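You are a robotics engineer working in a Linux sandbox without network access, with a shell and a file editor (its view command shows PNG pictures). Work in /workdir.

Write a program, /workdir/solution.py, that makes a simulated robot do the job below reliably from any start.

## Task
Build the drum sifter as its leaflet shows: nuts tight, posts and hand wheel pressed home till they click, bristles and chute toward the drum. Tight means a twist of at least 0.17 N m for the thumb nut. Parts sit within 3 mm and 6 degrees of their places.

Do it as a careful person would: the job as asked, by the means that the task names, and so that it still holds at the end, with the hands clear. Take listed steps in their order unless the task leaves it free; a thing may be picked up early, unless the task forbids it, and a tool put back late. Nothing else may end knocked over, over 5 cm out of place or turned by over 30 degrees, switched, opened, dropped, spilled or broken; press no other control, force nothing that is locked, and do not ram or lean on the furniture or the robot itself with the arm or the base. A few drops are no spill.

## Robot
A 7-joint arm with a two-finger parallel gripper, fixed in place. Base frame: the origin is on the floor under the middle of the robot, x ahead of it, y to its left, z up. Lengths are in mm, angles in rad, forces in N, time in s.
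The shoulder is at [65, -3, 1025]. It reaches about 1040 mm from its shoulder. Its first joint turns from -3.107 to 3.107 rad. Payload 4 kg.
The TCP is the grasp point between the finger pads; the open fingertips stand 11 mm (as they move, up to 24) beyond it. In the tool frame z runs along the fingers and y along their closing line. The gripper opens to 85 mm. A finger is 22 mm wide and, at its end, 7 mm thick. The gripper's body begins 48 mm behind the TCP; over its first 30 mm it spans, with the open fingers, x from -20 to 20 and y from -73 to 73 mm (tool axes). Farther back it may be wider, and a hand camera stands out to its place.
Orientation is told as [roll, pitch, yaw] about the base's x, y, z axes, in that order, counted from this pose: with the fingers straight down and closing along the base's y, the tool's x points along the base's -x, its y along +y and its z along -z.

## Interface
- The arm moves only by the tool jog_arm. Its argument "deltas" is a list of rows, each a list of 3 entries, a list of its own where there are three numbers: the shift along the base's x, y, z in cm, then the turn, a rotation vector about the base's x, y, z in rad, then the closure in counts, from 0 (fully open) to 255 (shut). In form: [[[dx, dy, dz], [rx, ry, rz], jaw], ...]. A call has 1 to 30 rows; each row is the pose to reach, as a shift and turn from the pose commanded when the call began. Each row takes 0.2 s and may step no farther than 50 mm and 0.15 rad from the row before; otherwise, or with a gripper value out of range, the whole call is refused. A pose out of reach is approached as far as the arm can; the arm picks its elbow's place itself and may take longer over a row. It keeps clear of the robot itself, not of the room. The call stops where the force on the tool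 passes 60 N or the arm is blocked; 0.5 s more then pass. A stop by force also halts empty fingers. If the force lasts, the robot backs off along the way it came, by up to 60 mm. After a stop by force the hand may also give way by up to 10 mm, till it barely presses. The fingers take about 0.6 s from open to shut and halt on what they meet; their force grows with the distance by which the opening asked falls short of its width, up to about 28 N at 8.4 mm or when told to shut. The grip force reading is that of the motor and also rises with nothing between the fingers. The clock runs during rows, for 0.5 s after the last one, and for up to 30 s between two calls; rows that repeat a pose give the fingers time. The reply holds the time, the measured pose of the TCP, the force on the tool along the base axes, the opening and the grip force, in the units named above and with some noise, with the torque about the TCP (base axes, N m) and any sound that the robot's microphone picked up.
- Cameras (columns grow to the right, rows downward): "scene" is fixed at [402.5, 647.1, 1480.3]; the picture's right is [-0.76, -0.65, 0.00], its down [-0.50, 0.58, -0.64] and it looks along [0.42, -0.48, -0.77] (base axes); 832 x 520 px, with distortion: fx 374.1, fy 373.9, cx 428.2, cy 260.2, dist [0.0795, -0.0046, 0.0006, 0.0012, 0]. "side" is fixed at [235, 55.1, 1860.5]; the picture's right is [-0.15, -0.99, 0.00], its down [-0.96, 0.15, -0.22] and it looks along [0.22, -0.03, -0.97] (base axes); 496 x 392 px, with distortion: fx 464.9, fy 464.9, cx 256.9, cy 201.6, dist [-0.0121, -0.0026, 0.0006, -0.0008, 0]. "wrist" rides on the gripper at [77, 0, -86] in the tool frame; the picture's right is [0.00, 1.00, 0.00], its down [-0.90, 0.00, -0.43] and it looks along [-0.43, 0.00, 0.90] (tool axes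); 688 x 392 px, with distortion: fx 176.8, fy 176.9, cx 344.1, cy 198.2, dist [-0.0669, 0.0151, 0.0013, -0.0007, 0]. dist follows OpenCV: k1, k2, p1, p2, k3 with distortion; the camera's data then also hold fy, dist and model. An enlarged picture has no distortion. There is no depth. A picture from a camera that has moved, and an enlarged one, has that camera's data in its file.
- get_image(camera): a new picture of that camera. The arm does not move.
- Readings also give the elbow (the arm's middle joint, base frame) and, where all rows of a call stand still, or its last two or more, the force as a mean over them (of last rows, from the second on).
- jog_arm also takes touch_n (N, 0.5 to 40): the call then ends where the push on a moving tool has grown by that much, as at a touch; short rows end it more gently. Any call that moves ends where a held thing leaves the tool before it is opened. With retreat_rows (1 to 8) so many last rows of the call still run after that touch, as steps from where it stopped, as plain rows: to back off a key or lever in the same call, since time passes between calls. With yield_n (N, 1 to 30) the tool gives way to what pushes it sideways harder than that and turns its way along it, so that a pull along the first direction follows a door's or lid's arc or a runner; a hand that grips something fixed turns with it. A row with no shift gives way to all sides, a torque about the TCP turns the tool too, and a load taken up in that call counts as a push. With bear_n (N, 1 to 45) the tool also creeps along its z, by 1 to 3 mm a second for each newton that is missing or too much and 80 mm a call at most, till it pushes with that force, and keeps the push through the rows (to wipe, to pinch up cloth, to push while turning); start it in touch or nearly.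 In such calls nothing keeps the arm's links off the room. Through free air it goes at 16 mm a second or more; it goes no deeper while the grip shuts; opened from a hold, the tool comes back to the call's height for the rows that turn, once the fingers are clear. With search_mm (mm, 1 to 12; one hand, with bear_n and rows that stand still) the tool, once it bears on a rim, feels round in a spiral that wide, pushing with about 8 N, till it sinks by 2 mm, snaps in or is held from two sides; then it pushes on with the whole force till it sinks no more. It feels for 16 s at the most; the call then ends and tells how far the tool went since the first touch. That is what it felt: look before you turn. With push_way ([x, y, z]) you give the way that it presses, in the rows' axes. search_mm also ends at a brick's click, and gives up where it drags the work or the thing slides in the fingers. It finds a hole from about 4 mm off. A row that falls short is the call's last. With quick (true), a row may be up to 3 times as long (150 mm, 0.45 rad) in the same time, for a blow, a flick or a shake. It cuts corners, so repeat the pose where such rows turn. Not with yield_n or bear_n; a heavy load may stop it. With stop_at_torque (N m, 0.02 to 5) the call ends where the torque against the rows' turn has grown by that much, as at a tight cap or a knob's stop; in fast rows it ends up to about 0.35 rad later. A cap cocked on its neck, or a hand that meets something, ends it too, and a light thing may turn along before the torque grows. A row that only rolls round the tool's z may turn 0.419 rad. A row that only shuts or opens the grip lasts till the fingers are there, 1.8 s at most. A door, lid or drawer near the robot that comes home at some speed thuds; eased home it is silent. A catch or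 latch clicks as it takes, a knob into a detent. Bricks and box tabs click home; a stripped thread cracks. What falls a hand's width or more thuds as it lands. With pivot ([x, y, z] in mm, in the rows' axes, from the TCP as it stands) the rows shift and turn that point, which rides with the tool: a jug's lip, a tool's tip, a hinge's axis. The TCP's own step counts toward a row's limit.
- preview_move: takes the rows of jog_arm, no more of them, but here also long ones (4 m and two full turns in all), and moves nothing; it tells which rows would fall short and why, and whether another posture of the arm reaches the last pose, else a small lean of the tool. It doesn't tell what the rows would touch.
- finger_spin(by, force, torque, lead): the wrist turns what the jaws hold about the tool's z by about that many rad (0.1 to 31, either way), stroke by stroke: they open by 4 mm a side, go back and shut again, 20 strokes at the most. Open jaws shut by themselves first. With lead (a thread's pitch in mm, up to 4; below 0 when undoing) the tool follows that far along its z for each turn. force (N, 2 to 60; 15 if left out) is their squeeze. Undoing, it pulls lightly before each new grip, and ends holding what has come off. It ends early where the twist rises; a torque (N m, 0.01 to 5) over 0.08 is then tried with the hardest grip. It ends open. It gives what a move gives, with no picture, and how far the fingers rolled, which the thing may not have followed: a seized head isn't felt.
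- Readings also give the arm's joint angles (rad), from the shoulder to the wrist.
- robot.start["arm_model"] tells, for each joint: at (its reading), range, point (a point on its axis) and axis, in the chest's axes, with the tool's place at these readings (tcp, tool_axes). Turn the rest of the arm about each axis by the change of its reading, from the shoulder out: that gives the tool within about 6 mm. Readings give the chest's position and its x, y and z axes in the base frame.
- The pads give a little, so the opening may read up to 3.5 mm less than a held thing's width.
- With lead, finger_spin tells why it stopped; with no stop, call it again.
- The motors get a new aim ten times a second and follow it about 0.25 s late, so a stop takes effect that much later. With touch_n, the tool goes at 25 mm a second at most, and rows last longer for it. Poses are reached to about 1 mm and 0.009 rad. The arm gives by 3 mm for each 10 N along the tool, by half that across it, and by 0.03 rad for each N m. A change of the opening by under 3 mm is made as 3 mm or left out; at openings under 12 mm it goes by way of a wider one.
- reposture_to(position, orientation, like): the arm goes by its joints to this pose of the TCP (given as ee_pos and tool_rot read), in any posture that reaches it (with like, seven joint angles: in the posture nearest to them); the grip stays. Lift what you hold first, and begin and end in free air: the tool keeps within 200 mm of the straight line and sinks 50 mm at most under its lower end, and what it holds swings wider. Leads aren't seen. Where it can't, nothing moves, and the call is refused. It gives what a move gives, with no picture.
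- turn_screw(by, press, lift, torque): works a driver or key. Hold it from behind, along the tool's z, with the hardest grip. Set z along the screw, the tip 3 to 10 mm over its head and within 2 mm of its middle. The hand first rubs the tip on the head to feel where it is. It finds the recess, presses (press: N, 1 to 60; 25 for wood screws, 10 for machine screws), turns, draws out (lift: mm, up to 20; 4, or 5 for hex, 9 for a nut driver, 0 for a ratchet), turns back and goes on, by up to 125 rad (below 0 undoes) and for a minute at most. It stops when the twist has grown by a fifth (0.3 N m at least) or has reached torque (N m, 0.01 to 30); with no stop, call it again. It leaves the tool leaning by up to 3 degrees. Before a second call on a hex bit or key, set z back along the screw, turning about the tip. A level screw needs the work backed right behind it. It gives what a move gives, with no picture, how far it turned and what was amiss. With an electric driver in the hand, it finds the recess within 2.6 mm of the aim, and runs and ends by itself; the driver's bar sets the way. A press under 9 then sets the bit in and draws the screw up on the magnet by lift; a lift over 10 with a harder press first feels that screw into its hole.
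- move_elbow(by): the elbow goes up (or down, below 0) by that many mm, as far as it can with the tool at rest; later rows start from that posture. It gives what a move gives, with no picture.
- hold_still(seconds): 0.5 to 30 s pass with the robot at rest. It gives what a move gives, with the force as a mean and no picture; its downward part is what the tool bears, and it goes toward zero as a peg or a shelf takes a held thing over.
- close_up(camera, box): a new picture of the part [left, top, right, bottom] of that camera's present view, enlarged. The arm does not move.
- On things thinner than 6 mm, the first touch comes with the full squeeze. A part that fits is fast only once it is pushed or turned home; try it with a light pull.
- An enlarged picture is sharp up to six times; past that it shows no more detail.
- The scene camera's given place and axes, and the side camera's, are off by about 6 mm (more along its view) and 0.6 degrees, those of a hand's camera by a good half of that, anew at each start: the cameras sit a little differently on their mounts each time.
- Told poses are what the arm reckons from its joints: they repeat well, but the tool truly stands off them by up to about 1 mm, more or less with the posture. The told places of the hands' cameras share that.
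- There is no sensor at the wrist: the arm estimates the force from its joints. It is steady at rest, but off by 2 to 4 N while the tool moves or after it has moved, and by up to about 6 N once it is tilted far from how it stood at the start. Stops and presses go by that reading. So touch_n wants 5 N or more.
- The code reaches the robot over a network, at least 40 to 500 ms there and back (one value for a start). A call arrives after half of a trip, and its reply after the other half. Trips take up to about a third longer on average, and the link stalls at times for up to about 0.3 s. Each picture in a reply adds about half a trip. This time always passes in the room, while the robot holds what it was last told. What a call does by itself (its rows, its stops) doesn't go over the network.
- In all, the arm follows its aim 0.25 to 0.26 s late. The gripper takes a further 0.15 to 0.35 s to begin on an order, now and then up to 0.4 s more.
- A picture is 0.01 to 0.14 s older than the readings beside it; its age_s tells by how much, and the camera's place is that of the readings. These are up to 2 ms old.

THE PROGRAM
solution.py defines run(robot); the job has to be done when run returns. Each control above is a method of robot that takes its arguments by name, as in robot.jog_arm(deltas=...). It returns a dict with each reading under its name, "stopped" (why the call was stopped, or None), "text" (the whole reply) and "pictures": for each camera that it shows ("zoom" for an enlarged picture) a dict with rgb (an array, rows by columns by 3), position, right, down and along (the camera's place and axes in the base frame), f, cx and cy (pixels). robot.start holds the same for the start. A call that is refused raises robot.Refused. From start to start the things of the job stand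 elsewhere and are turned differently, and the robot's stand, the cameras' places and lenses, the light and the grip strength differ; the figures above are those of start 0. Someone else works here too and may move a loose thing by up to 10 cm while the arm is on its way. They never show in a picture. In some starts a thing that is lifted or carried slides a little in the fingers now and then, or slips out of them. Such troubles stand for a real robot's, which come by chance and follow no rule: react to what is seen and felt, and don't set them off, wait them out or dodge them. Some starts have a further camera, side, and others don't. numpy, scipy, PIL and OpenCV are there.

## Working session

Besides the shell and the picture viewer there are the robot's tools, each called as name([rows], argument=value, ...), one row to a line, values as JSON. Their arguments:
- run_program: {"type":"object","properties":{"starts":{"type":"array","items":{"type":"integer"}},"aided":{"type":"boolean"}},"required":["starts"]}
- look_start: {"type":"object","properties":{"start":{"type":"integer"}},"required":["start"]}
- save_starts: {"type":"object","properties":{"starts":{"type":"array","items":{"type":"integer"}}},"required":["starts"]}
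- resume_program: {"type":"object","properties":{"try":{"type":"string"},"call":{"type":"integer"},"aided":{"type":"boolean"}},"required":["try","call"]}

Start 0 reads:
time_s: 0.0
ee_pos: [270.4, 372.0, 990.1]
tool_rot: [0.0, -0.003, 0.0]
force: [0.0, 0.0, 0.0]
moment: [0.0, 0.0, 0.0]
gripper_width: 85.1
grip_force: 0.0
joint angles: [1.044, 0.333, -0.016, 1.639, 0.007, 1.168, 2.082]
elbow: [133.9, 116.1, 1421.9]
chest position: [-0.0, 0.0, 1024.9]
chest axes: [[1.0, 0.0, 0.0], [0.0, 1.0, 0.0], [0.0, 0.0, 1.0]]
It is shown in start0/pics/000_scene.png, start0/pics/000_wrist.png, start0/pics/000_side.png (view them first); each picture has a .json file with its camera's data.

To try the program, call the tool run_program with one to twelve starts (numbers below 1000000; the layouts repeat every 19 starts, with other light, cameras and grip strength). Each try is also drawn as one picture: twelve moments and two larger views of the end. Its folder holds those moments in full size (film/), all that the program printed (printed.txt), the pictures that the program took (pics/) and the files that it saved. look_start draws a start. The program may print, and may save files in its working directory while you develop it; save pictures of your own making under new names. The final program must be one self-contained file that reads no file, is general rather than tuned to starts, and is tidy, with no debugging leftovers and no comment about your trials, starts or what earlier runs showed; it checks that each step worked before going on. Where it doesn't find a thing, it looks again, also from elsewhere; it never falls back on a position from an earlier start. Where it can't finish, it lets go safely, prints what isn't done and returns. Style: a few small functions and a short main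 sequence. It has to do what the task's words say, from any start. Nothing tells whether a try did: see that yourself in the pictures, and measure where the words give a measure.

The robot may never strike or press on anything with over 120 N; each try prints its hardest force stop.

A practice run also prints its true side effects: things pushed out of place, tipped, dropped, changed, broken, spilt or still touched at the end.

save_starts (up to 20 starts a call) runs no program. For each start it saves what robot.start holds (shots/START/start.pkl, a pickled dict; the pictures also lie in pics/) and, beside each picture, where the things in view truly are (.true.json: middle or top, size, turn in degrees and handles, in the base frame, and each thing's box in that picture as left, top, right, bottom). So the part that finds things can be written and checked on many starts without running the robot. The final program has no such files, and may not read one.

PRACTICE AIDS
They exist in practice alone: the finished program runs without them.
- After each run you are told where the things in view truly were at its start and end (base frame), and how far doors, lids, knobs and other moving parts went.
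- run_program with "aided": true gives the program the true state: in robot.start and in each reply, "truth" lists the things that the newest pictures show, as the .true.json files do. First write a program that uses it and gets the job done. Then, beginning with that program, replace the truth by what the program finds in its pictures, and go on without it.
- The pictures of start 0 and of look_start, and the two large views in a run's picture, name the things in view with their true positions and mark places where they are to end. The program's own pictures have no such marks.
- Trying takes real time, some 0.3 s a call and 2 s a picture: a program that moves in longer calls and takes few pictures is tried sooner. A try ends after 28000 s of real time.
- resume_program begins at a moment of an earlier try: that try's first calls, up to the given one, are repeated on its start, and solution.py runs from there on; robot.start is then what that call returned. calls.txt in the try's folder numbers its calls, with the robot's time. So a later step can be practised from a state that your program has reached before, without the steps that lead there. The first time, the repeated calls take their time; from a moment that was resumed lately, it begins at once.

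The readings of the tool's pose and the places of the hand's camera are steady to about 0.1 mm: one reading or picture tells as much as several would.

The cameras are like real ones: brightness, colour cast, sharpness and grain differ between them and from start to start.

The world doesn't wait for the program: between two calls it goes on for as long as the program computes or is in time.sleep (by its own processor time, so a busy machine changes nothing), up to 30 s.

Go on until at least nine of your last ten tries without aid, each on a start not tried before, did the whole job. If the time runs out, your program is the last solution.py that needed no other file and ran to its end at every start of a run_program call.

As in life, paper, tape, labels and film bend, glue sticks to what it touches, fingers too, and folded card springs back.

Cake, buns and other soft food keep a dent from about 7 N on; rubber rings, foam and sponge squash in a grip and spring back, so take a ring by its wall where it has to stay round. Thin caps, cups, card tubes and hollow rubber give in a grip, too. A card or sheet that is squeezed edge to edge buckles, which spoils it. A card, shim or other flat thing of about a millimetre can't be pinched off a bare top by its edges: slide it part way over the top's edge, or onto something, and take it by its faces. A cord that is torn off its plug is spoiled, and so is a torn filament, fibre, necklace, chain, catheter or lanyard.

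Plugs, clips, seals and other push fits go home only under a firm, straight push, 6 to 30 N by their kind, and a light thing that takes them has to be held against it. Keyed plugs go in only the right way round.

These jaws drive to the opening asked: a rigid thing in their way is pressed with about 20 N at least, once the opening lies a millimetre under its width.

```bash
cd /workdir; ls -laR . | head -50; cat start0/pics/*.json; nproc; python3 -c "import numpy, scipy, cv2; print(numpy.__version__, scipy.__version__, cv2.__version__)"
```

```text
.:
total 16
drwxr-xr-x  4 agent agent 4096 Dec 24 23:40 .
drwxr-xr-x 22 root  root  4096 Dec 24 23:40 ..
drwxr-xr-x  2 agent agent 4096 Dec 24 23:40 pics
drwxr-xr-x  3 agent agent 4096 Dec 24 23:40 start0

./pics:
total 8
drwxr-xr-x 2 agent agent 4096 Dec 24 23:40 .
drwxr-xr-x 4 agent agent 4096 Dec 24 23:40 ..

./start0:
total 12
drwxr-xr-x 3 agent agent 4096 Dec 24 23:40 .
drwxr-xr-x 4 agent agent 4096 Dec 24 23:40 ..
drwxr-xr-x 2 agent agent 4096 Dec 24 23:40 pics

./start0/pics:
total 1312
drwxr-xr-x 2 agent agent   4096 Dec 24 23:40 .
drwxr-xr-x 3 agent agent   4096 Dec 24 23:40 ..
-rw-r--r-- 1 agent agent    274 Jan  1  1970 000_scene.json
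-rw-r--r-- 1 agent agent 664203 Jan  1  1970 000_scene.png
-rw-r--r-- 1 agent agent    274 Jan  1  1970 000_side.json
-rw-r--r-- 1 agent agent 297728 Jan  1  1970 000_side.png
-rw-r--r-- 1 agent agent    272 Jan  1  1970 000_wrist.json
-rw-r--r-- 1 agent agent 354877 Jan  1  1970 000_wrist.png
{"position": [402.5, 647.1, 1480.3], "right": [-0.7561, -0.6544, 0.0], "down": [-0.5033, 0.5815, -0.6392], "along": [0.4183, -0.4833, -0.769], "f": 374.1, "cx": 428.2, "cy": 260.2, "fy": 373.9, "dist": [0.0795, -0.0046, 0.0006, 0.0012, 0], "model": "radial", "age_s": 0.047}{"position": [235.0, 55.1, 1860.5], "right": [-0.1544, -0.988, 0.0], "down": [-0.9629, 0.1505, -0.224], "along": [0.2213, -0.0346, -0.9746], "f": 464.9, "cx": 256.9, "cy": 201.6, "fy": 464.9, "dist": [-0.0121, -0.0026, 0.0006, -0.0008, 0], "model": "radial", "age_s": 0.025}{"position": [192.2, 372.6, 1075.3], "right": [0.0012, 1.0, 0.0013], "down": [0.9007, -0.0017, 0.4344], "along": [0.4345, 0.0006, -0.9007], "f": 176.8, "cx": 344.1, "cy": 198.2, "fy": 176.9, "dist": [-0.0669, 0.0151, 0.0013, -0.0007, 0], "model": "radial", "age_s": 0.034}2
2.3.5 1.16.1 4.12.0
```

View /workdir/start0/pics/000_scene.png

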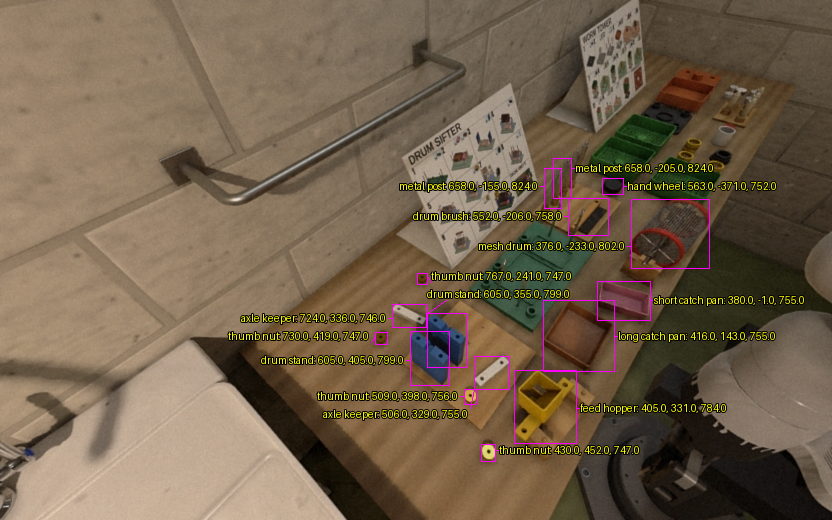

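View /workdir/start0/pics/000_wrist.png

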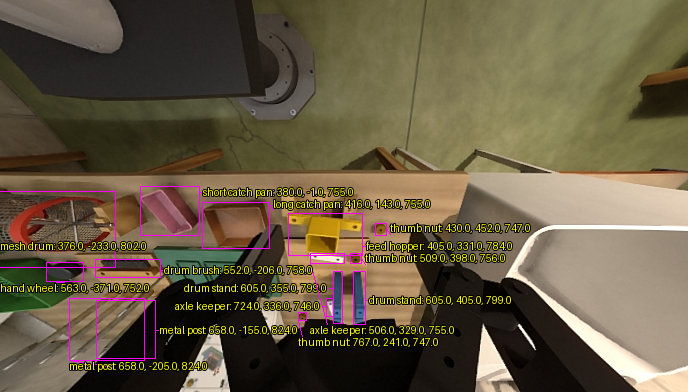

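View /workdir/start0/pics/000_side.png

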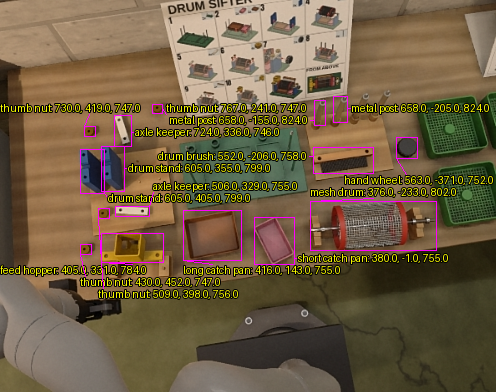

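save_starts(starts=[0,1,2,3,4,5,6,7,8,9,10,11,12,13,14,15,16,17,18])

```text
shots/0: start.pkl, pics/000_scene.true.json, pics/000_wrist.true.json, pics/000_side.true.json
shots/1: start.pkl, pics/000_scene.true.json, pics/000_wrist.true.json, pics/000_side.true.json
shots/2: start.pkl, pics/000_scene.true.json, pics/000_wrist.true.json, pics/000_side.true.json
shots/3: start.pkl, pics/000_scene.true.json, pics/000_wrist.true.json, pics/000_side.true.json
shots/4: start.pkl, pics/000_scene.true.json, pics/000_wrist.true.json, pics/000_side.true.json
shots/5: start.pkl, pics/000_scene.true.json, pics/000_wrist.true.json, pics/000_side.true.json
shots/6: start.pkl, pics/000_scene.true.json, pics/000_wrist.true.json, pics/000_side.true.json
shots/7: start.pkl, pics/000_scene.true.json, pics/000_wrist.true.json, pics/000_side.true.json
shots/8: start.pkl, pics/000_scene.true.json, pics/000_wrist.true.json, pics/000_side.true.json
shots/9: start.pkl, pics/000_scene.true.json, pics/000_wrist.true.json, pics/000_side.true.json
shots/10: start.pkl, pics/000_scene.true.json, pics/000_wrist.true.json, pics/000_side.true.json
shots/11: start.pkl, pics/000_scene.true.json, pics/000_wrist.true.json, pics/000_side.true.json
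shots/12: start.pkl, pics/000_scene.true.json, pics/000_wrist.true.json, pics/000_side.true.json
shots/13: start.pkl, pics/000_scene.true.json, pics/000_wrist.true.json, pics/000_side.true.json
shots/14: start.pkl, pics/000_scene.true.json, pics/000_wrist.true.json, pics/000_side.true.json
shots/15: start.pkl, pics/000_scene.true.json, pics/000_wrist.true.json, pics/000_side.true.json
shots/16: start.pkl, pics/000_scene.true.json, pics/000_wrist.true.json, pics/000_side.true.json
shots/17: start.pkl, pics/000_scene.true.json, pics/000_wrist.true.json, pics/000_side.true.json
shots/18: start.pkl, pics/000_scene.true.json, pics/000_wrist.true.json, pics/000_side.true.json
```

```bash
cd /workdir; ls shots shots/0 shots/0/pics; cat shots/0/pics/*scene.true.json; python3 -c "
import pickle
d=pickle.load(open('shots/0/start.pkl','rb'))
for k,v in d.items():
    if k!='pictures': print(k,v)
    else:
        for c,p in v.items(): print(c,{a:b for a,b in p.items() if a!='rgb'})
"
```

```text
shots:
0
1
10
11
12
13
14
15
16
17
18
2
3
4
5
6
7
8
9

shots/0:
pics
start.pkl

shots/0/pics:
000_scene.json
000_scene.png
000_scene.true.json
000_side.json
000_side.png
000_side.true.json
000_wrist.json
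000_wrist.png
000_wrist.true.json
{"time_s": 0.0, "things": [{"name": "long catch pan", "centre": [416.0, 143.0, 755.0], "size": [124.0, 100.0, 30.0], "yaw": -88.0, "tilt": 0, "foot_top_z": [740.0, 770.0], "box": [543, 300, 614, 371]}, {"name": "short catch pan", "centre": [380.0, -1.0, 755.0], "size": [60.0, 100.0, 30.0], "yaw": 108.0, "tilt": 0, "foot_top_z": [740.0, 770.0], "box": [597, 281, 650, 320]}, {"name": "drum stand", "centre": [605.0, 405.0, 799.0], "size": [18.0, 80.0, 100.0], "yaw": -90.0, "tilt": 0, "foot_top_z": [749.0, 849.0], "box": [410, 331, 449, 385]}, {"name": "axle keeper", "centre": [724.0, 336.0, 746.0], "size": [18.0, 80.0, 12.0], "yaw": 101.0, "tilt": 0, "foot_top_z": [740.0, 752.0], "box": [392, 304, 426, 327]}, {"name": "drum stand", "centre": [605.0, 355.0, 799.0], "size": [18.0, 80.0, 100.0], "yaw": -90.0, "tilt": 0, "foot_top_z": [749.0, 849.0], "box": [427, 313, 466, 367]}, {"name": "axle keeper", "centre": [506.0, 329.0, 755.0], "size": [18.0, 80.0, 12.0], "yaw": -12.0, "tilt": 0, "foot_top_z": [749.0, 761.0], "box": [474, 356, 509, 389]}, {"name": "mesh drum", "centre": [376.0, -233.0, 802.0], "size": [104.0, 104.0, 296.0], "yaw": 176.0, "tilt": 90, "foot_top_z": [741.0, 863.0], "box": [631, 199, 709, 268]}, {"name": "drum brush", "centre": [552.0, -206.0, 758.0], "size": [148.0, 44.0, 18.0], "yaw": -90.0, "tilt": 0, "foot_top_z": [749.0, 767.0], "box": [568, 198, 608, 235]}, {"name": "feed hopper", "centre": [405.0, 331.0, 784.0], "size": [56.0, 144.0, 78.0], "yaw": -8.0, "tilt": 12, "foot_top_z": [740.0, 829.0], "box": [514, 370, 576, 443]}, {"name": "thumb nut", "centre": [430.0, 452.0, 747.0], "size": [23.0, 23.0, 15.0], "yaw": -25.0, "tilt": 0, "foot_top_z": [740.0, 755.0], "box": [481, 444, 495, 461]}, {"name": "thumb nut", "centre":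 [509.0, 398.0, 756.0], "size": [23.0, 23.0, 15.0], "yaw": -110.0, "tilt": 0, "foot_top_z": [749.0, 764.0], "box": [464, 389, 476, 404]}, {"name": "thumb nut", "centre": [730.0, 419.0, 747.0], "size": [23.0, 23.0, 15.0], "yaw": 61.0, "tilt": 0, "foot_top_z": [740.0, 755.0], "box": [375, 332, 387, 344]}, {"name": "thumb nut", "centre": [767.0, 241.0, 747.0], "size": [23.0, 23.0, 15.0], "yaw": 94.0, "tilt": 0, "foot_top_z": [740.0, 755.0], "box": [417, 273, 427, 284]}, {"name": "hand wheel", "centre": [563.0, -371.0, 752.0], "size": [48.0, 48.0, 25.0], "yaw": -48.0, "tilt": 0, "foot_top_z": [740.0, 765.0], "box": [602, 178, 623, 194]}, {"name": "metal post", "centre": [658.0, -155.0, 824.0], "size": [14.0, 14.0, 150.0], "yaw": -90.0, "tilt": 0, "foot_top_z": [749.0, 899.0], "box": [544, 168, 561, 208]}, {"name": "metal post", "centre": [658.0, -205.0, 824.0], "size": [14.0, 14.0, 150.0], "yaw": -90.0, "tilt": 0, "foot_top_z": [749.0, 899.0], "box": [553, 158, 571, 198]}]}stopped None
text time_s: 0.0
ee_pos: [270.4, 372.0, 990.1]
tool_rot: [0.0, -0.003, 0.0]
force: [0.0, 0.0, 0.0]
moment: [0.0, 0.0, 0.0]
gripper_width: 85.1
grip_force: 0.0
joint angles: [1.044, 0.333, -0.016, 1.639, 0.007, 1.168, 2.082]
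elbow: [133.9, 116.1, 1421.9]
chest position: [-0.0, 0.0, 1024.9]
chest axes: [[1.0, 0.0, 0.0], [0.0, 1.0, 0.0], [0.0, 0.0, 1.0]]
time_s 0.0
ee_pos [270.4, 372.0, 990.1]
tool_rot [0.0, -0.003, 0.0]
force [0.0, 0.0, 0.0]
moment [0.0, 0.0, 0.0]
gripper_width 85.1
grip_force 0.0
joint angles [1.044, 0.333, -0.016, 1.639, 0.007, 1.168, 2.082]
elbow [133.9, 116.1, 1421.9]
chest position [-0.0, 0.0, 1024.9]
chest axes [[1.0, 0.0, 0.0], [0.0, 1.0, 0.0], [0.0, 0.0, 1.0]]
scene {'position': array([ 402.5,  647.1, 1480.3]), 'right': array([-0.7561, -0.6544,  0.    ]), 'down': array([-0.5033,  0.5815, -0.6392]), 'along': array([ 0.4183, -0.4833, -0.769 ]), 'f': 374.1, 'cx': 428.2, 'cy': 260.2, 'fy': 373.9, 'dist': array([ 0.0795, -0.0046,  0.0006,  0.0012,  0.    ]), 'model': 'radial', 'age_s': 0.047}
wrist {'position': array([ 192.2,  372.6, 1075.3]), 'right': array([0.0012, 1.    , 0.0013]), 'down': array([ 0.9007, -0.0017,  0.4344]), 'along': array([ 4.345e-01,  6.000e-04, -9.007e-01]), 'f': 176.8, 'cx': 344.1, 'cy': 198.2, 'fy': 176.9, 'dist': array([-0.0669,  0.0151,  0.0013, -0.0007,  0.    ]), 'model': 'radial', 'age_s': 0.034}
side {'position': array([ 235. ,   55.1, 1860.5]), 'right': array([-0.1544, -0.988 ,  0.    ]), 'down': array([-0.9629,  0.1505, -0.224 ]), 'along': array([ 0.2213, -0.0346, -0.9746]), 'f': 464.9, 'cx': 256.9, 'cy': 201.6, 'fy': 464.9, 'dist': array([-0.0121, -0.0026,  0.0006, -0.0008,  0.    ]), 'model': 'radial', 'age_s': 0.025}
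arm_model {'at': [1.04353, 0.33301, -0.01484, 1.63921, 0.00768, 1.16745, 2.08131], 'range': [[-3.05433, 3.05433], [-2.19911, 2.19911], [-3.05433, 3.05433], [0.03491, 2.53073], [-3.05433, 3.05433], [-2.04204, 2.04204], [-3.05433, 3.05433]], 'point': [[60.0, 0.0, -128.4], [64.6, -2.7, 0.0], [104.7, 53.5, 198.8], [133.8, 116.1, 397.7], [222.1, 286.5, 316.3], [269.6, 371.7, 274.9], [270.0, 371.9, 107.5]], 'axis': [[0.0, 0.0, 1.0], [-0.8642, 0.5032, 0.0], [-0.1645, -0.2824, -0.9451], [-0.8712, 0.491, 0.0049], [-0.4503, -0.8029, 0.3906], [-0.8726, 0.4884, -0.0022], [-0.0029, -0.0008, 1.0]], 'slides': [False, False, False, False, False, False, False], 'tcp': [270.4, 372.0, -34.6], 'tool_axes': [[-1.0, -0.0003, -0.0029], [-0.0003, 1.0, 0.0008], [0.0029, 0.0008, -1.0]]}
```

```bash
cd /workdir; cat > tt.py <<'E'
import json,pickle,glob,numpy as np
for s in range(19):
    d=pickle.load(open(f'shots/{s}/start.pkl','rb'))
    print('==',s,d['ee_pos'],d['tool_rot'],d['chest position'],list(d['pictures']))
    for c,p in d['pictures'].items(): print('   ',c,p['position'],p['along'],p['rgb'].shape,p['f'])
    T={}
    for f in glob.glob(f'shots/{s}/pics/*.true.json'):
        for t in json.load(open(f))['things']:
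            T[(t['name'],tuple(t['centre']))]=t
    for k in sorted(T):
        t=T[k]; print('      ',t['name'],t['centre'],t['size'],t['yaw'],t['tilt'],t['foot_top_z'])
E
python3 tt.py | head -150
python3 - <<'E'
from PIL import Image
ims=[Image.open(f'/workdir/shots/{s}/pics/000_scene.png') for s in range(19)]
print([i.size for i in ims])
for k in range(0,19,6):
    W=Image.new('RGB',(832*2,520*3))
    for j,i in enumerate(ims[k:k+6]): W.paste(i,((j%2)*832,(j//2)*520))
    W.save(f'/workdir/pics/m{k}.png')
E
```

```text
== 0 [270.4, 372.0, 990.1] [0.0, -0.003, 0.0] [-0.0, 0.0, 1024.9] ['scene', 'wrist', 'side']
    scene [ 402.5  647.1 1480.3] [ 0.4183 -0.4833 -0.769 ] (520, 832, 3) 374.1
    wrist [ 192.2  372.6 1075.3] [ 4.345e-01  6.000e-04 -9.007e-01] (392, 688, 3) 176.8
    side [ 235.    55.1 1860.5] [ 0.2213 -0.0346 -0.9746] (392, 496, 3) 464.9
       axle keeper [506.0, 329.0, 755.0] [18.0, 80.0, 12.0] -12.0 0 [749.0, 761.0]
       axle keeper [724.0, 336.0, 746.0] [18.0, 80.0, 12.0] 101.0 0 [740.0, 752.0]
       drum brush [552.0, -206.0, 758.0] [148.0, 44.0, 18.0] -90.0 0 [749.0, 767.0]
       drum stand [605.0, 355.0, 799.0] [18.0, 80.0, 100.0] -90.0 0 [749.0, 849.0]
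       drum stand [605.0, 405.0, 799.0] [18.0, 80.0, 100.0] -90.0 0 [749.0, 849.0]
       feed hopper [405.0, 331.0, 784.0] [56.0, 144.0, 78.0] -8.0 12 [740.0, 829.0]
       hand wheel [563.0, -371.0, 752.0] [48.0, 48.0, 25.0] -48.0 0 [740.0, 765.0]
       long catch pan [416.0, 143.0, 755.0] [124.0, 100.0, 30.0] -88.0 0 [740.0, 770.0]
       mesh drum [376.0, -233.0, 802.0] [104.0, 104.0, 296.0] 176.0 90 [741.0, 863.0]
       metal post [658.0, -205.0, 824.0] [14.0, 14.0, 150.0] -90.0 0 [749.0, 899.0]
       metal post [658.0, -155.0, 824.0] [14.0, 14.0, 150.0] -90.0 0 [749.0, 899.0]
       short catch pan [380.0, -1.0, 755.0] [60.0, 100.0, 30.0] 108.0 0 [740.0, 770.0]
       thumb nut [430.0, 452.0, 747.0] [23.0, 23.0, 15.0] -25.0 0 [740.0, 755.0]
       thumb nut [509.0, 398.0, 756.0] [23.0, 23.0, 15.0] -110.0 0 [749.0, 764.0]
       thumb nut [730.0, 419.0, 747.0] [23.0, 23.0, 15.0] 61.0 0 [740.0, 755.0]
       thumb nut [767.0, 241.0, 747.0] [23.0, 23.0, 15.0] 94.0 0 [740.0, 755.0]
== 1 [133.3, 439.5, 1017.4] [0.002, -0.002, 0.0] [-0.0, 0.0, 1025.0] ['scene', 'wrist', 'side']
    scene [ 398.9  647.9 1478.9] [-0.1851 -0.343  -0.9209] (520, 832, 3) 375.1
    wrist [  54.9  439.5 1102.6] [ 0.4318  0.0017 -0.9019] (392, 688, 3) 176.8
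    side [  40.6  178.3 2214.7] [ 0.3084  0.0154 -0.9511] (392, 496, 3) 529.1
       axle keeper [535.0, 647.0, 746.0] [18.0, 80.0, 12.0] 139.0 0 [740.0, 752.0]
       axle keeper [643.0, 657.0, 746.0] [18.0, 80.0, 12.0] -109.0 0 [740.0, 752.0]
       drum brush [457.0, -55.0, 756.0] [148.0, 44.0, 18.0] 92.0 19 [740.0, 771.0]
       drum stand [555.0, 505.0, 799.0] [18.0, 80.0, 100.0] -90.0 0 [749.0, 849.0]
       drum stand [555.0, 555.0, 799.0] [18.0, 80.0, 100.0] -90.0 0 [749.0, 849.0]
       feed hopper [330.0, 437.0, 787.0] [56.0, 144.0, 78.0] 8.0 0 [748.0, 826.0]
       hand wheel [715.0, -75.0, 752.0] [48.0, 48.0, 25.0] 180.0 0 [740.0, 765.0]
       long catch pan [360.0, 275.0, 755.0] [124.0, 100.0, 30.0] -90.0 0 [740.0, 770.0]
       mesh drum [356.0, -77.0, 802.0] [104.0, 104.0, 296.0] 180.0 90 [741.0, 863.0]
       metal post [608.0, -55.0, 824.0] [14.0, 14.0, 150.0] -90.0 0 [749.0, 899.0]
       metal post [608.0, -5.0, 824.0] [14.0, 14.0, 150.0] -90.0 0 [749.0, 899.0]
       short catch pan [371.0, 136.0, 755.0] [60.0, 100.0, 30.0] -178.0 0 [740.0, 770.0]
       thumb nut [396.0, 383.0, 750.0] [23.0, 23.0, 15.0] 157.0 50 [733.0, 766.0]
       thumb nut [423.0, 457.0, 756.0] [23.0, 23.0, 15.0] 36.0 0 [749.0, 764.0]
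       thumb nut [486.0, 442.0, 756.0] [23.0, 23.0, 15.0] -122.0 0 [749.0, 764.0]
       thumb nut [737.0, 504.0, 747.0] [23.0, 23.0, 15.0] -140.0 0 [740.0, 755.0]
== 2 [276.7, 386.4, 1008.4] [0.0, 0.0, 0.0] [-0.2, 0.1, 1024.8] ['scene', 'wrist', 'side']
    scene [ 401.4 -495.6 1480.6] [ 0.2405  0.7467 -0.6202] (520, 832, 3) 417.5
    wrist [ 200.7  385.7 1094. ] [ 4.304e-01 -6.000e-04 -9.026e-01] (392, 688, 3) 176.8
    side [  29.1  346.6 1867.9] [ 0.2025  0.0254 -0.979 ] (392, 496, 3) 395.3
       axle keeper [224.0, 809.0, 746.0] [18.0, 80.0, 12.0] -109.0 0 [740.0, 752.0]
       axle keeper [327.0, 766.0, 746.0] [18.0, 80.0, 12.0] 85.0 0 [740.0, 752.0]
       drum brush [626.0, 161.0, 758.0] [148.0, 44.0, 18.0] 163.0 7 [740.0, 776.0]
       drum stand [141.0, 714.0, 799.0] [18.0, 80.0, 100.0] -45.0 0 [749.0, 849.0]
       drum stand [177.0, 679.0, 799.0] [18.0, 80.0, 100.0] -45.0 0 [749.0, 849.0]
       feed hopper [67.0, 480.0, 787.0] [56.0, 144.0, 78.0] 44.0 0 [748.0, 826.0]
       hand wheel [738.0, 388.0, 752.0] [48.0, 48.0, 25.0] 168.0 0 [740.0, 765.0]
       long catch pan [173.0, 364.0, 755.0] [124.0, 100.0, 30.0] -148.0 0 [740.0, 770.0]
       mesh drum [436.0, 102.0, 802.0] [104.0, 104.0, 296.0] -144.0 90 [741.0, 863.0]
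       metal post [552.0, 338.0, 824.0] [14.0, 14.0, 150.0] -43.0 0 [749.0, 899.0]
       metal post [589.0, 304.0, 824.0] [14.0, 14.0, 150.0] -43.0 0 [749.0, 899.0]
       short catch pan [298.0, 292.0, 755.0] [60.0, 100.0, 30.0] -39.0 0 [740.0, 770.0]
       thumb nut [-30.0, 583.0, 747.0] [23.0, 23.0, 15.0] 3.0 0 [740.0, 755.0]
       thumb nut [26.0, 725.0, 747.0] [23.0, 23.0, 15.0] 150.0 0 [740.0, 755.0]
       thumb nut [119.0, 562.0, 756.0] [23.0, 23.0, 15.0] 111.0 0 [749.0, 764.0]
       thumb nut [204.0, 252.0, 747.0] [23.0, 23.0, 15.0] 165.0 0 [740.0, 755.0]
== 3 [435.9, 175.4, 995.2] [0.001, 0.0, 0.0] [-0.2, -0.1, 1024.7] ['scene', 'wrist', 'side']
    scene [ 223.9 -647.8 1320.4] [ 0.666   0.3695 -0.648 ] (520, 832, 3) 301.7
    wrist [ 360.3  175.5 1080.5] [ 4.315e-01 -7.000e-04 -9.021e-01] (392, 688, 3) 176.8
    side [ 221.9  218.2 1909.9] [ 0.1674 -0.0025 -0.9859] (392, 496, 3) 450.1
       axle keeper [420.0, 579.0, 746.0] [18.0, 80.0, 12.0] 1.0 0 [740.0, 752.0]
       axle keeper [606.0, 384.0, 755.0] [18.0, 80.0, 12.0] -157.0 0 [749.0, 761.0]
       drum brush [559.0, -103.0, 758.0] [148.0, 44.0, 18.0] -88.0 0 [749.0, 767.0]
       drum stand [605.0, 455.0, 799.0] [18.0, 80.0, 100.0] -90.0 0 [749.0, 849.0]
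       drum stand [605.0, 505.0, 799.0] [18.0, 80.0, 100.0] -90.0 0 [749.0, 849.0]
       feed hopper [397.0, 402.0, 787.0] [56.0, 144.0, 78.0] -2.0 0 [748.0, 826.0]
       hand wheel [747.0, -289.0, 752.0] [48.0, 48.0, 25.0] 38.0 0 [740.0, 765.0]
       long catch pan [384.0, 230.0, 755.0] [124.0, 100.0, 30.0] 128.0 0 [740.0, 770.0]
       mesh drum [376.0, -145.0, 802.0] [104.0, 104.0, 296.0] 180.0 90 [741.0, 863.0]
       metal post [663.0, -48.0, 824.0] [14.0, 14.0, 150.0] -88.0 0 [749.0, 899.0]
       metal post [665.0, -98.0, 824.0] [14.0, 14.0, 150.0] -88.0 0 [749.0, 899.0]
       short catch pan [392.0, 93.0, 755.0] [60.0, 100.0, 30.0] -97.0 0 [740.0, 770.0]
       thumb nut [328.0, 399.0, 747.0] [23.0, 23.0, 15.0] 114.0 0 [740.0, 755.0]
       thumb nut [534.0, 449.0, 756.0] [23.0, 23.0, 15.0] 81.0 0 [749.0, 764.0]
       thumb nut [725.0, 418.0, 747.0] [23.0, 23.0, 15.0] 113.0 0 [740.0, 755.0]
       thumb nut [784.0, 458.0, 747.0] [23.0, 23.0, 15.0] 146.0 0 [740.0, 755.0]
== 4 [267.8, 359.8, 1058.6] [0.0, 0.0, 0.0] [0.0, -0.0, 1024.8] ['scene', 'wrist', 'side']
    scene [ 399.1  646.9 1319.3] [-0.1443 -0.5206 -0.8415] (520, 832, 3) 307.5
    wrist [ 191.3  360.5 1144.3] [ 4.303e-01  1.000e-04 -9.028e-01] (392, 688, 3) 176.8
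    side [ 244.7  398.  1786.5] [ 0.2162 -0.1712 -0.9612] (392, 496, 3) 349.3
       axle keeper [487.0, 380.0, 755.0] [18.0, 80.0, 12.0] 171.0 0 [749.0, 761.0]
       axle keeper [710.0, 462.0, 746.0] [18.0, 80.0, 12.0] -157.0 0 [740.0, 752.0]
       drum brush [552.0, -101.0, 758.0] [148.0, 44.0, 18.0] -90.0 0 [749.0, 767.0]
       drum stand [604.0, 439.0, 799.0] [18.0, 80.0, 100.0] -93.0 0 [749.0, 849.0]
       drum stand [606.0, 488.0, 799.0] [18.0, 80.0, 100.0] -93.0 0 [749.0, 849.0]
       feed hopper [375.0, 431.0, 787.0] [56.0, 144.0, 78.0] 14.0 0 [748.0, 826.0]
       hand wheel [820.0, -162.0, 752.0] [48.0, 48.0, 25.0] 172.0 0 [740.0, 765.0]
       long catch pan [404.0, 204.0, 755.0] [124.0, 100.0, 30.0] -89.0 0 [740.0, 770.0]
       mesh drum [375.0, -143.0, 802.0] [104.0, 104.0, 296.0] -179.0 90 [741.0, 863.0]
       metal post [658.0, -99.0, 824.0] [14.0, 14.0, 150.0] -90.0 0 [749.0, 899.0]
       metal post [658.0, -49.0, 824.0] [14.0, 14.0, 150.0] -90.0 0 [749.0, 899.0]
       short catch pan [389.0, 82.0, 755.0] [60.0, 100.0, 30.0] -89.0 0 [740.0, 770.0]
       thumb nut [457.0, 532.0, 751.0] [23.0, 23.0, 15.0] 28.0 90 [736.0, 766.0]
       thumb nut [526.0, 452.0, 756.0] [23.0, 23.0, 15.0] -27.0 0 [749.0, 764.0]
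       thumb nut [549.0, 394.0, 756.0] [23.0, 23.0, 15.0] -128.0 0 [749.0, 764.0]
       thumb nut [625.0, 552.0, 747.0] [23.0, 23.0, 15.0] -124.0 0 [740.0, 755.0]
== 5 [483.6, 249.0, 1055.0] [0.0, -0.002, -0.003] [0.0, 0.0, 1024.7] ['scene', 'wrist', 'side']
    scene [  52.5  498.2 1479.9] [ 0.4379 -0.3062 -0.8453] (520, 832, 3) 372.0
    wrist [ 405.6  249.7 1140.1] [ 4.318e-01 -8.000e-04 -9.020e-01] (392, 688, 3) 176.8
    side [ 311.2 -336.  1859. ] [ 0.0279  0.2748 -0.9611] (392, 496, 3) 388.6
       axle keeper [443.0, 332.0, 755.0] [18.0, 80.0, 12.0] 72.0 0 [749.0, 761.0]
       axle keeper [590.0, 459.0, 746.0] [18.0, 80.0, 12.0] -63.0 0 [740.0, 752.0]
       drum brush [497.0, -278.0, 758.0] [148.0, 44.0, 18.0] -91.0 0 [749.0, 767.0]
       drum stand [541.0, 292.0, 799.0] [18.0, 80.0, 100.0] -93.0 0 [749.0, 849.0]
       drum stand [544.0, 341.0, 799.0] [18.0, 80.0, 100.0] -93.0 0 [749.0, 849.0]
       feed hopper [284.0, 306.0, 784.0] [56.0, 144.0, 78.0] -157.0 11 [737.0, 832.0]
       hand wheel [684.0, -182.0, 752.0] [48.0, 48.0, 25.0] 102.0 0 [740.0, 765.0]
       long catch pan [356.0, 91.0, 755.0] [124.0, 100.0, 30.0] 173.0 0 [740.0, 770.0]
       mesh drum [344.0, -281.0, 802.0] [104.0, 104.0, 296.0] -176.0 90 [741.0, 863.0]
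       metal post [603.0, -279.0, 824.0] [14.0, 14.0, 150.0] -91.0 0 [749.0, 899.0]
       metal post [603.0, -229.0, 824.0] [14.0, 14.0, 150.0] -91.0 0 [749.0, 899.0]
       short catch pan [365.0, -56.0, 755.0] [60.0, 100.0, 30.0] -76.0 0 [740.0, 770.0]
       thumb nut [363.0, 444.0, 747.0] [23.0, 23.0, 15.0] 130.0 0 [740.0, 755.0]
       thumb nut [489.0, 414.0, 747.0] [23.0, 23.0, 15.0] 161.0 0 [740.0, 755.0]
       thumb nut [502.0, 463.0, 747.0] [23.0, 23.0, 15.0] -130.0 0 [740.0, 755.0]
       thumb nut [708.0, 423.0, 747.0] [23.0, 23.0, 15.0] 137.0 0 [740.0, 755.0]
== 6 [162.5, 429.8, 1057.1] [0.0, 0.0, -0.002] [0.1, -0.0, 1024.8] ['scene', 'wrist', 'side']
    scene [ 398.1 -645.5 1481.5] [-0.3196  0.7619 -0.5633] (520, 832, 3) 302.6
    wrist [  87.2  430.  1142.4] [ 4.282e-01 -3.000e-04 -9.037e-01] (392, 688, 3) 176.8
    side [ 247.8  228.2 1835. ] [ 0.1716 -0.1354 -0.9758] (392, 496, 3) 434.6
       axle keeper [390.0, 526.0, 746.0] [18.0, 80.0, 12.0] -90.0 0 [740.0, 752.0]
       axle keeper [440.0, 298.0, 755.0] [18.0, 80.0, 12.0] 2.0 0 [749.0, 761.0]
       drum brush [510.0, -152.0, 758.0] [148.0, 44.0, 18.0] -88.0 0 [749.0, 767.0]
       drum stand [555.0, 405.0, 799.0] [18.0, 80.0, 100.0] -90.0 0 [749.0, 849.0]
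       drum stand [555.0, 455.0, 799.0] [18.0, 80.0, 100.0] -90.0 0 [749.0, 849.0]
       feed hopper [278.0, 364.0, 763.0] [56.0, 144.0, 78.0] -65.0 31 [709.0, 817.0]
       hand wheel [451.0, -276.0, 752.0] [48.0, 48.0, 25.0] 143.0 0 [740.0, 765.0]
       long catch pan [350.0, 176.0, 755.0] [124.0, 100.0, 30.0] -97.0 0 [740.0, 770.0]
       mesh drum [310.0, -184.0, 802.0] [104.0, 104.0, 296.0] -179.0 90 [741.0, 863.0]
       metal post [614.0, -98.0, 824.0] [14.0, 14.0, 150.0] -88.0 0 [749.0, 899.0]
       metal post [616.0, -148.0, 824.0] [14.0, 14.0, 150.0] -88.0 0 [749.0, 899.0]
       short catch pan [346.0, 42.0, 755.0] [60.0, 100.0, 30.0] -98.0 0 [740.0, 770.0]
       thumb nut [337.0, 481.0, 747.0] [23.0, 23.0, 15.0] -166.0 0 [740.0, 755.0]
       thumb nut [641.0, 222.0, 747.0] [23.0, 23.0, 15.0] 70.0 0 [740.0, 755.0]
       thumb nut [655.0, 351.0, 747.0] [23.0, 23.0, 15.0] -143.0 0 [740.0, 755.0]
       thumb nut [687.0, 402.0, 747.0] [23.0, 23.0, 15.0] -128.0 0 [740.0, 755.0]
== 7 [234.8, 378.4, 1085.1] [0.0, 0.0, 0.0] [0.1, 0.2, 1024.8] ['scene', 'wrist', 'side']
    scene [ 401.6 -496.4 1480.5] [ 0.2708  0.6119 -0.7432] (520, 832, 3) 341.6
    wrist [ 158.   377.1 1170.4] [ 0.4305 -0.0011 -0.9026] (392, 688, 3) 176.8
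    side [ 203.6 -138.5 1879.8] [ 0.2364  0.1664 -0.9573] (392, 496, 3) 425.5
       axle keeper [409.0, 529.0, 746.0] [18.0, 80.0, 12.0] -119.0 0 [740.0, 752.0]
       axle keeper [447.0, 396.0, 755.0] [18.0, 80.0, 12.0] -85.0 0 [749.0, 761.0]
       drum brush [716.0, -340.0, 749.0] [148.0, 44.0, 18.0] 169.0 0 [740.0, 758.0]
       drum stand [555.0, 405.0, 799.0] [18.0, 80.0, 100.0] -90.0 0 [749.0, 849.0]
       drum stand [555.0, 455.0, 799.0] [18.0, 80.0, 100.0] -90.0 0 [749.0, 849.0]
       feed hopper [302.0, 356.0, 762.0] [56.0, 144.0, 78.0] 2.0 33 [714.0, 810.0]
[(832, 520), (832, 520), (832, 520), (832, 520), (832, 520), (832, 520), (832, 520), (832, 520), (832, 520), (832, 520), (832, 520), (832, 520), (832, 520), (832, 520), (832, 520), (832, 520), (832, 520), (832, 520), (832, 520)]Traceback (most recent call last):
  File "/workdir/tt.py", line 11, in <module>
    t=T[k]; print('      ',t['name'],t['centre'],t['size'],t['yaw'],t['tilt'],t['foot_top_z'])
            ~~~~~^^^^^^^^^^^^^^^^^^^^^^^^^^^^^^^^^^^^^^^^^^^^^^^^^^^^^^^^^^^^^^^^^^^^^^^^^^^^^
BrokenPipeError: [Errno 32] Broken pipe
```

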